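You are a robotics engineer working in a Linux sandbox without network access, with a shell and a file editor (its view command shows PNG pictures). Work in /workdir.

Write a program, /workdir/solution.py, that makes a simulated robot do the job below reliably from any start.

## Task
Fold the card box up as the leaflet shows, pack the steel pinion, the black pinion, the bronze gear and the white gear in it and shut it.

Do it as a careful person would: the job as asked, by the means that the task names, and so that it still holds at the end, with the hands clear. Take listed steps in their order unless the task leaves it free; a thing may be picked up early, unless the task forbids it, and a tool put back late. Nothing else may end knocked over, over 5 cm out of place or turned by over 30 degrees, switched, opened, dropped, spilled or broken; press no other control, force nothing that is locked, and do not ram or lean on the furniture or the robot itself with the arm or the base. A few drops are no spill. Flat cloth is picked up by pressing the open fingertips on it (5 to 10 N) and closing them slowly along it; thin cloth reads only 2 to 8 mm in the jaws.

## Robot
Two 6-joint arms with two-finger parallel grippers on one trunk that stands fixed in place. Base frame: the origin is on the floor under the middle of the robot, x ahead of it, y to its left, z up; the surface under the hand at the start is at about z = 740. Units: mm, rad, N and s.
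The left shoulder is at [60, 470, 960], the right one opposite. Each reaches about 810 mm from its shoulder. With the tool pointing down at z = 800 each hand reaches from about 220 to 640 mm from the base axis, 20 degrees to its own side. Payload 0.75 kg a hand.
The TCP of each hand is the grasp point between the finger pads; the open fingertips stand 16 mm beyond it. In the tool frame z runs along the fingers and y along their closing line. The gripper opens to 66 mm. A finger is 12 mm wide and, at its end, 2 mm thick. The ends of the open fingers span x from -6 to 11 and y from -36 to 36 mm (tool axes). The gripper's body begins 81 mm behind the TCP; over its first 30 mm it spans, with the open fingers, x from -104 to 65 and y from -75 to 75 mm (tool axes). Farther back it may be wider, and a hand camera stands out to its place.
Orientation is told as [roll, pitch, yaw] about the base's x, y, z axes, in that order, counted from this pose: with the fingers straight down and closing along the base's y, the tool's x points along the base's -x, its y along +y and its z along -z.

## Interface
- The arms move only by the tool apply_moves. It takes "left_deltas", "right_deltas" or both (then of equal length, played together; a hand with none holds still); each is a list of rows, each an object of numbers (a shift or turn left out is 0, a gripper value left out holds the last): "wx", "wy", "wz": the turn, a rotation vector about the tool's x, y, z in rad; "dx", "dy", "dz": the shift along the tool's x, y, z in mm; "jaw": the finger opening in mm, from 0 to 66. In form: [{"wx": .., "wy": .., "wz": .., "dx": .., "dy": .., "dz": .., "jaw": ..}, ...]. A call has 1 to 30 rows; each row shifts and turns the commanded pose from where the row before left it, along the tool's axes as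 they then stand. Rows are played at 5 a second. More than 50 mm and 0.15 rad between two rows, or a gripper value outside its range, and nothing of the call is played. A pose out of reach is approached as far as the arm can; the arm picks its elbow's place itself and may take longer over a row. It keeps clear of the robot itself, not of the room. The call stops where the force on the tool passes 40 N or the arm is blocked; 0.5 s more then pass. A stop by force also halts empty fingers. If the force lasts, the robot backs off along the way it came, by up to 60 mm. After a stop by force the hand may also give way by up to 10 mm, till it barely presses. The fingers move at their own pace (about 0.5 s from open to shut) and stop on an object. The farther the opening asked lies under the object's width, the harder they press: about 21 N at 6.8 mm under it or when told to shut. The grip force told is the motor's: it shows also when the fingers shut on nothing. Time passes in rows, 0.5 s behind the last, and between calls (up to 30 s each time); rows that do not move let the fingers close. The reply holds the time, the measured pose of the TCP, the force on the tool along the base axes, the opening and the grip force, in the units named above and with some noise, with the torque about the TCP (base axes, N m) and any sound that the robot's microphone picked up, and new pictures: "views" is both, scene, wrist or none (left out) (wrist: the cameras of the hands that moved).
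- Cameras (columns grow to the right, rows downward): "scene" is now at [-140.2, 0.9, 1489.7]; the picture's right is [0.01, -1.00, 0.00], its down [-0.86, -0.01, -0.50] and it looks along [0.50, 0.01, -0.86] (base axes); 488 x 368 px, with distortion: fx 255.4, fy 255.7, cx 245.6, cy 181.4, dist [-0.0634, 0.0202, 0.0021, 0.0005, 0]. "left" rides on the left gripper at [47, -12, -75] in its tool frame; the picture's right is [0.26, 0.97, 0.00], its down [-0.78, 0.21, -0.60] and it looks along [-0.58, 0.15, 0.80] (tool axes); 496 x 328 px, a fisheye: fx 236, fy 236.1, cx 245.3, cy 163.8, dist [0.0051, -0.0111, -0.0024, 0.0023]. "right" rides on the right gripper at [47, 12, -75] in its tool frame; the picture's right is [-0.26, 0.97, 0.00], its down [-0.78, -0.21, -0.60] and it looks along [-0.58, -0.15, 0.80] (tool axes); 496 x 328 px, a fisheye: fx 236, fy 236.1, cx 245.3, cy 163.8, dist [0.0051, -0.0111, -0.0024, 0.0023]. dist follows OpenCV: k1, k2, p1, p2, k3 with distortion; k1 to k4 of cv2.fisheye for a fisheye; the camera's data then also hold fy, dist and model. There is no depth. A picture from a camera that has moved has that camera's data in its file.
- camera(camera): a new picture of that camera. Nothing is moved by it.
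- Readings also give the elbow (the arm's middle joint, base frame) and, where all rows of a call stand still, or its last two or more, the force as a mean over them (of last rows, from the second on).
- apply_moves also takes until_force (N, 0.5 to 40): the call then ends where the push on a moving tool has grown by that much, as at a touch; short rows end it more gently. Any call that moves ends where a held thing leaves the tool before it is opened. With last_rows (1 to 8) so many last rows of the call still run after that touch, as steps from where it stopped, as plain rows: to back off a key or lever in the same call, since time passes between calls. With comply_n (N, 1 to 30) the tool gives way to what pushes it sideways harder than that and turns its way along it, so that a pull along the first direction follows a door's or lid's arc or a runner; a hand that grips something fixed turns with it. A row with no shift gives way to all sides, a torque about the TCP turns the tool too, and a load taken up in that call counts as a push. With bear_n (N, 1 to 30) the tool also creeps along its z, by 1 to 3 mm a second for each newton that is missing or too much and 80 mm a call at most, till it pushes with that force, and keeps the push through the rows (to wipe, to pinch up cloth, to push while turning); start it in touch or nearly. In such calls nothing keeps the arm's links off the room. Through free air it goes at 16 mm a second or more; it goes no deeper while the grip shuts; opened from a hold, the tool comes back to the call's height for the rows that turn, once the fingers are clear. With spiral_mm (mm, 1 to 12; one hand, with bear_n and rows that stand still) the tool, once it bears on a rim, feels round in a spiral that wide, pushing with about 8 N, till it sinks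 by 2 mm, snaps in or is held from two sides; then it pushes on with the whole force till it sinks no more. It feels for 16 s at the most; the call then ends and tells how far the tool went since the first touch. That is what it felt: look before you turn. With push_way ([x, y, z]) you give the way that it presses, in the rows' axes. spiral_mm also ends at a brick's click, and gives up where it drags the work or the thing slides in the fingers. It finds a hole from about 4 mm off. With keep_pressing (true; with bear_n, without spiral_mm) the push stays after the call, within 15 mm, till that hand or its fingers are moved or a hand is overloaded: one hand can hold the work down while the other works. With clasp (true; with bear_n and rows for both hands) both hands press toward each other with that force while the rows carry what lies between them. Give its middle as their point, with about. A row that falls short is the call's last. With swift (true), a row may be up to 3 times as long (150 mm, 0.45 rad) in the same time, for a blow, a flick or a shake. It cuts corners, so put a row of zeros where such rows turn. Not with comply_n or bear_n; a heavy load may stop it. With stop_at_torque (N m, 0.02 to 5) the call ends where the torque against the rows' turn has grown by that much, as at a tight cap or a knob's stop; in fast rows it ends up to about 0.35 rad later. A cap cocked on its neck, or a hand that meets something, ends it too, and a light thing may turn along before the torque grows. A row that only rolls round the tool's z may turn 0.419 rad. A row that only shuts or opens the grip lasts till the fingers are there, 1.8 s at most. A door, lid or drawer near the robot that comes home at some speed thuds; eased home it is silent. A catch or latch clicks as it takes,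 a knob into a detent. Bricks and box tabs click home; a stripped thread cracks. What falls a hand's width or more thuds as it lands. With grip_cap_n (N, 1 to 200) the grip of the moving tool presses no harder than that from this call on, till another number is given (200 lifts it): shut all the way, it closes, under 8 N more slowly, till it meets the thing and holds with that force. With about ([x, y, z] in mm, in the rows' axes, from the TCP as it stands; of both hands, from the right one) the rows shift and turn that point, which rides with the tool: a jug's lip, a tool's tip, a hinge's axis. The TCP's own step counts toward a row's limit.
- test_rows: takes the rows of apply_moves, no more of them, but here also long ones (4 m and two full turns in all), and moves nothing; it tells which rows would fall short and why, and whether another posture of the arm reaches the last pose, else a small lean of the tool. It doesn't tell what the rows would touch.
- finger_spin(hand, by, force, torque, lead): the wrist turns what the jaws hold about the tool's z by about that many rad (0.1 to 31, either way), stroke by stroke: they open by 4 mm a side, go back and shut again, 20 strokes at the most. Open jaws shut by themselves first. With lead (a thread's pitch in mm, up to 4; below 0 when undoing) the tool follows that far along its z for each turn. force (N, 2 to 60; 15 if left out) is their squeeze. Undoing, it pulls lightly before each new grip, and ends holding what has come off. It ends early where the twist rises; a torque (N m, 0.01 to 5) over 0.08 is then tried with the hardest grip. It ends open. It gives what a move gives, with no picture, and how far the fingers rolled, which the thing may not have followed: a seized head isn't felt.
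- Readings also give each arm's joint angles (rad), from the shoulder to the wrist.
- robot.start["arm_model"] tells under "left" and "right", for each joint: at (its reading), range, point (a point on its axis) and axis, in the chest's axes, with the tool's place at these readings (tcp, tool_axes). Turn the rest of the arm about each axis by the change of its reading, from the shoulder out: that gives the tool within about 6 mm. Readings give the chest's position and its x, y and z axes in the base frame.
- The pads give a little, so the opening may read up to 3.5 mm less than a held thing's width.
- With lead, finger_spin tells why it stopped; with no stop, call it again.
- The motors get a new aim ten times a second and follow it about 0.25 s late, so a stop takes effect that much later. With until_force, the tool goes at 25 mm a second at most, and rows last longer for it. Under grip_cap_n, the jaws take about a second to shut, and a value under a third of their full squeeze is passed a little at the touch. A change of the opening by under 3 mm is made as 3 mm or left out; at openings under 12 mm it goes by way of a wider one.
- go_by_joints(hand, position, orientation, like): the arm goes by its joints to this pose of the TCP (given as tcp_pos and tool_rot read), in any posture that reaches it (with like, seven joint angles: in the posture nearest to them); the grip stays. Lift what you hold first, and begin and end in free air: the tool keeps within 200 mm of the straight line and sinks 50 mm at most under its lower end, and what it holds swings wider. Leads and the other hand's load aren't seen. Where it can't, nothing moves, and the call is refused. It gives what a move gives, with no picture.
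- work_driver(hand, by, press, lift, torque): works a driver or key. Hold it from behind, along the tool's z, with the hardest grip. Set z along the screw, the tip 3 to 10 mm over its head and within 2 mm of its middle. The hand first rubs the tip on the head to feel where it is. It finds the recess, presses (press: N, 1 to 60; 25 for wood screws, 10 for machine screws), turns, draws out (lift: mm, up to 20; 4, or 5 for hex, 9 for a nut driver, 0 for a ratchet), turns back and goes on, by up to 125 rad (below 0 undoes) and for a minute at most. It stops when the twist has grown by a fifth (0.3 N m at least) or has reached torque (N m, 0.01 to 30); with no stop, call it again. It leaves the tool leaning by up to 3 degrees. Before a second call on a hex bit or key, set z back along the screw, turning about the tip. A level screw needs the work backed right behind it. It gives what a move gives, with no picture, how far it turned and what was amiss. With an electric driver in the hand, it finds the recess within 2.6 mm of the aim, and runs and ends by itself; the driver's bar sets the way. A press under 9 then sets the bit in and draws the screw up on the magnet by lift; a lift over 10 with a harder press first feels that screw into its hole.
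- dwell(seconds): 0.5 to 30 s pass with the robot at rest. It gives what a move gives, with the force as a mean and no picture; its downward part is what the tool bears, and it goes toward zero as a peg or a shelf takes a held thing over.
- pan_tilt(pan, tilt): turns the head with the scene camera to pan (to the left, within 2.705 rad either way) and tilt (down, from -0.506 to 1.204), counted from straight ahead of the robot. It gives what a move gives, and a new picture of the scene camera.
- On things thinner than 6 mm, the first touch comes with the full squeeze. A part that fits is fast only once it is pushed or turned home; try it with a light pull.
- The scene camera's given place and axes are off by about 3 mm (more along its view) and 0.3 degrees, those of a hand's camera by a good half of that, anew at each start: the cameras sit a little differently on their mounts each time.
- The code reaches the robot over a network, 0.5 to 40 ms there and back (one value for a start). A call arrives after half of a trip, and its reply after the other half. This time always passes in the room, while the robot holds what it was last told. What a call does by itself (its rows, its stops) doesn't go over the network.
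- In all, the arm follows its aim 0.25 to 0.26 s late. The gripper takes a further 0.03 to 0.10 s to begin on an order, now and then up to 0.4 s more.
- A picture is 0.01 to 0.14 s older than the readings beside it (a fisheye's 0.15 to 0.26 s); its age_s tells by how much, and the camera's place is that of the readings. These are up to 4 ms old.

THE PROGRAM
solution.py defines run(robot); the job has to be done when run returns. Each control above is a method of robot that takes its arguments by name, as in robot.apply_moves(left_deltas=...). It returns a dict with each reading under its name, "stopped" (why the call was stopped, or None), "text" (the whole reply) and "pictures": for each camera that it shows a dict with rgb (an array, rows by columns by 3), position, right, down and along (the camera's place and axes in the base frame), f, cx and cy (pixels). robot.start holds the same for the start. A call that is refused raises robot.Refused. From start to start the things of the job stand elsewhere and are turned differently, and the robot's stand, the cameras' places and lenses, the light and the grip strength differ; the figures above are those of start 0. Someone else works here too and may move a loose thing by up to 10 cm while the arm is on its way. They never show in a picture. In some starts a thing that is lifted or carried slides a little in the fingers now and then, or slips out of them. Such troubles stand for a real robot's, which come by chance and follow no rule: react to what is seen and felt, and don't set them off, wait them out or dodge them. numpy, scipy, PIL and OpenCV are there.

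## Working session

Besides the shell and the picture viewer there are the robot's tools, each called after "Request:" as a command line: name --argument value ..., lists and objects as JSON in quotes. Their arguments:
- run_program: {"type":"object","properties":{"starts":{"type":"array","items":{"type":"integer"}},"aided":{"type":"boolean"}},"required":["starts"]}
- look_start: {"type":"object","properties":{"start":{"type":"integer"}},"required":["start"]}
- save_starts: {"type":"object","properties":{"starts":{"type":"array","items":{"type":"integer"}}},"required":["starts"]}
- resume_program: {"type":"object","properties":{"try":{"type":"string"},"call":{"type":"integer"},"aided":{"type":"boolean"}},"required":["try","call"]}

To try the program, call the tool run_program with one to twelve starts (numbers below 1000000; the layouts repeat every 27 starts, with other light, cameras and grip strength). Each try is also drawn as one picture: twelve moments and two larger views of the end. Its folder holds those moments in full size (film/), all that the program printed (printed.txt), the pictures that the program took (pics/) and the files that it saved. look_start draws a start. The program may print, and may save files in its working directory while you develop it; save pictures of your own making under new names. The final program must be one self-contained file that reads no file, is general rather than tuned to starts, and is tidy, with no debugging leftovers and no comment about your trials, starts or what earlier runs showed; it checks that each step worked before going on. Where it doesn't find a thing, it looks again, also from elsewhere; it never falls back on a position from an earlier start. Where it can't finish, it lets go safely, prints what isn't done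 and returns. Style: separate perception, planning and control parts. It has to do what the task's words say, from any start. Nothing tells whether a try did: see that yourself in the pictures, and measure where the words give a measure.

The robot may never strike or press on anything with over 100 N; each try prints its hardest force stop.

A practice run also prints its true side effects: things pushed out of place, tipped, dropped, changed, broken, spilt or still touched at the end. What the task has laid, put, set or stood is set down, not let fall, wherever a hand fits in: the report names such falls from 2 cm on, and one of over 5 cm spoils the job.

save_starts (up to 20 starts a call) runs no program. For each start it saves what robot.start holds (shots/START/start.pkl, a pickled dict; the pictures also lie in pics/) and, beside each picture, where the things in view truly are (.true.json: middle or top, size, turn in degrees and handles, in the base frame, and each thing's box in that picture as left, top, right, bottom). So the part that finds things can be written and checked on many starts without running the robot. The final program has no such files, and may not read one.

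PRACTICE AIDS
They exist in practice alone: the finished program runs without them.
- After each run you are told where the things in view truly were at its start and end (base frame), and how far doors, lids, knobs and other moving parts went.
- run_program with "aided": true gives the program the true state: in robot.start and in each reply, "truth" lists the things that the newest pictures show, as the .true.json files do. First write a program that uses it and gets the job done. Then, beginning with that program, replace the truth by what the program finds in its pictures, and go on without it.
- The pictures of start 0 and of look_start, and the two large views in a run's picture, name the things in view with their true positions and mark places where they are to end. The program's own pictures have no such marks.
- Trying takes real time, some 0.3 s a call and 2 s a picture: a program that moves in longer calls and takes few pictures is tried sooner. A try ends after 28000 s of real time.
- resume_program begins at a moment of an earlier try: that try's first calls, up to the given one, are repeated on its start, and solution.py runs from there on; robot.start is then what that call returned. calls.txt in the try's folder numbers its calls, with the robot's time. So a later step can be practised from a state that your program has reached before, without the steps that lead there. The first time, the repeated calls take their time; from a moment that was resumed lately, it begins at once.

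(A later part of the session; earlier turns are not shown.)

View /workdir/tmp/m3.png

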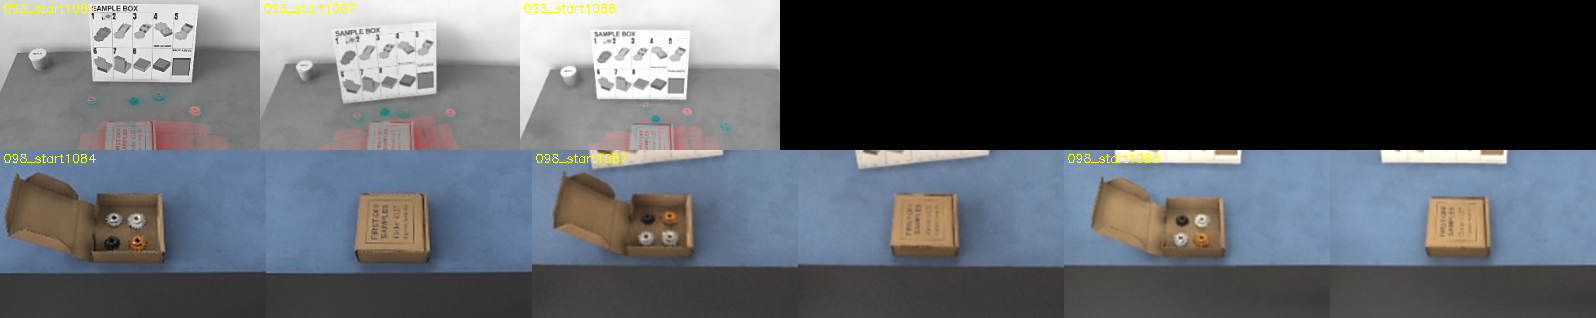

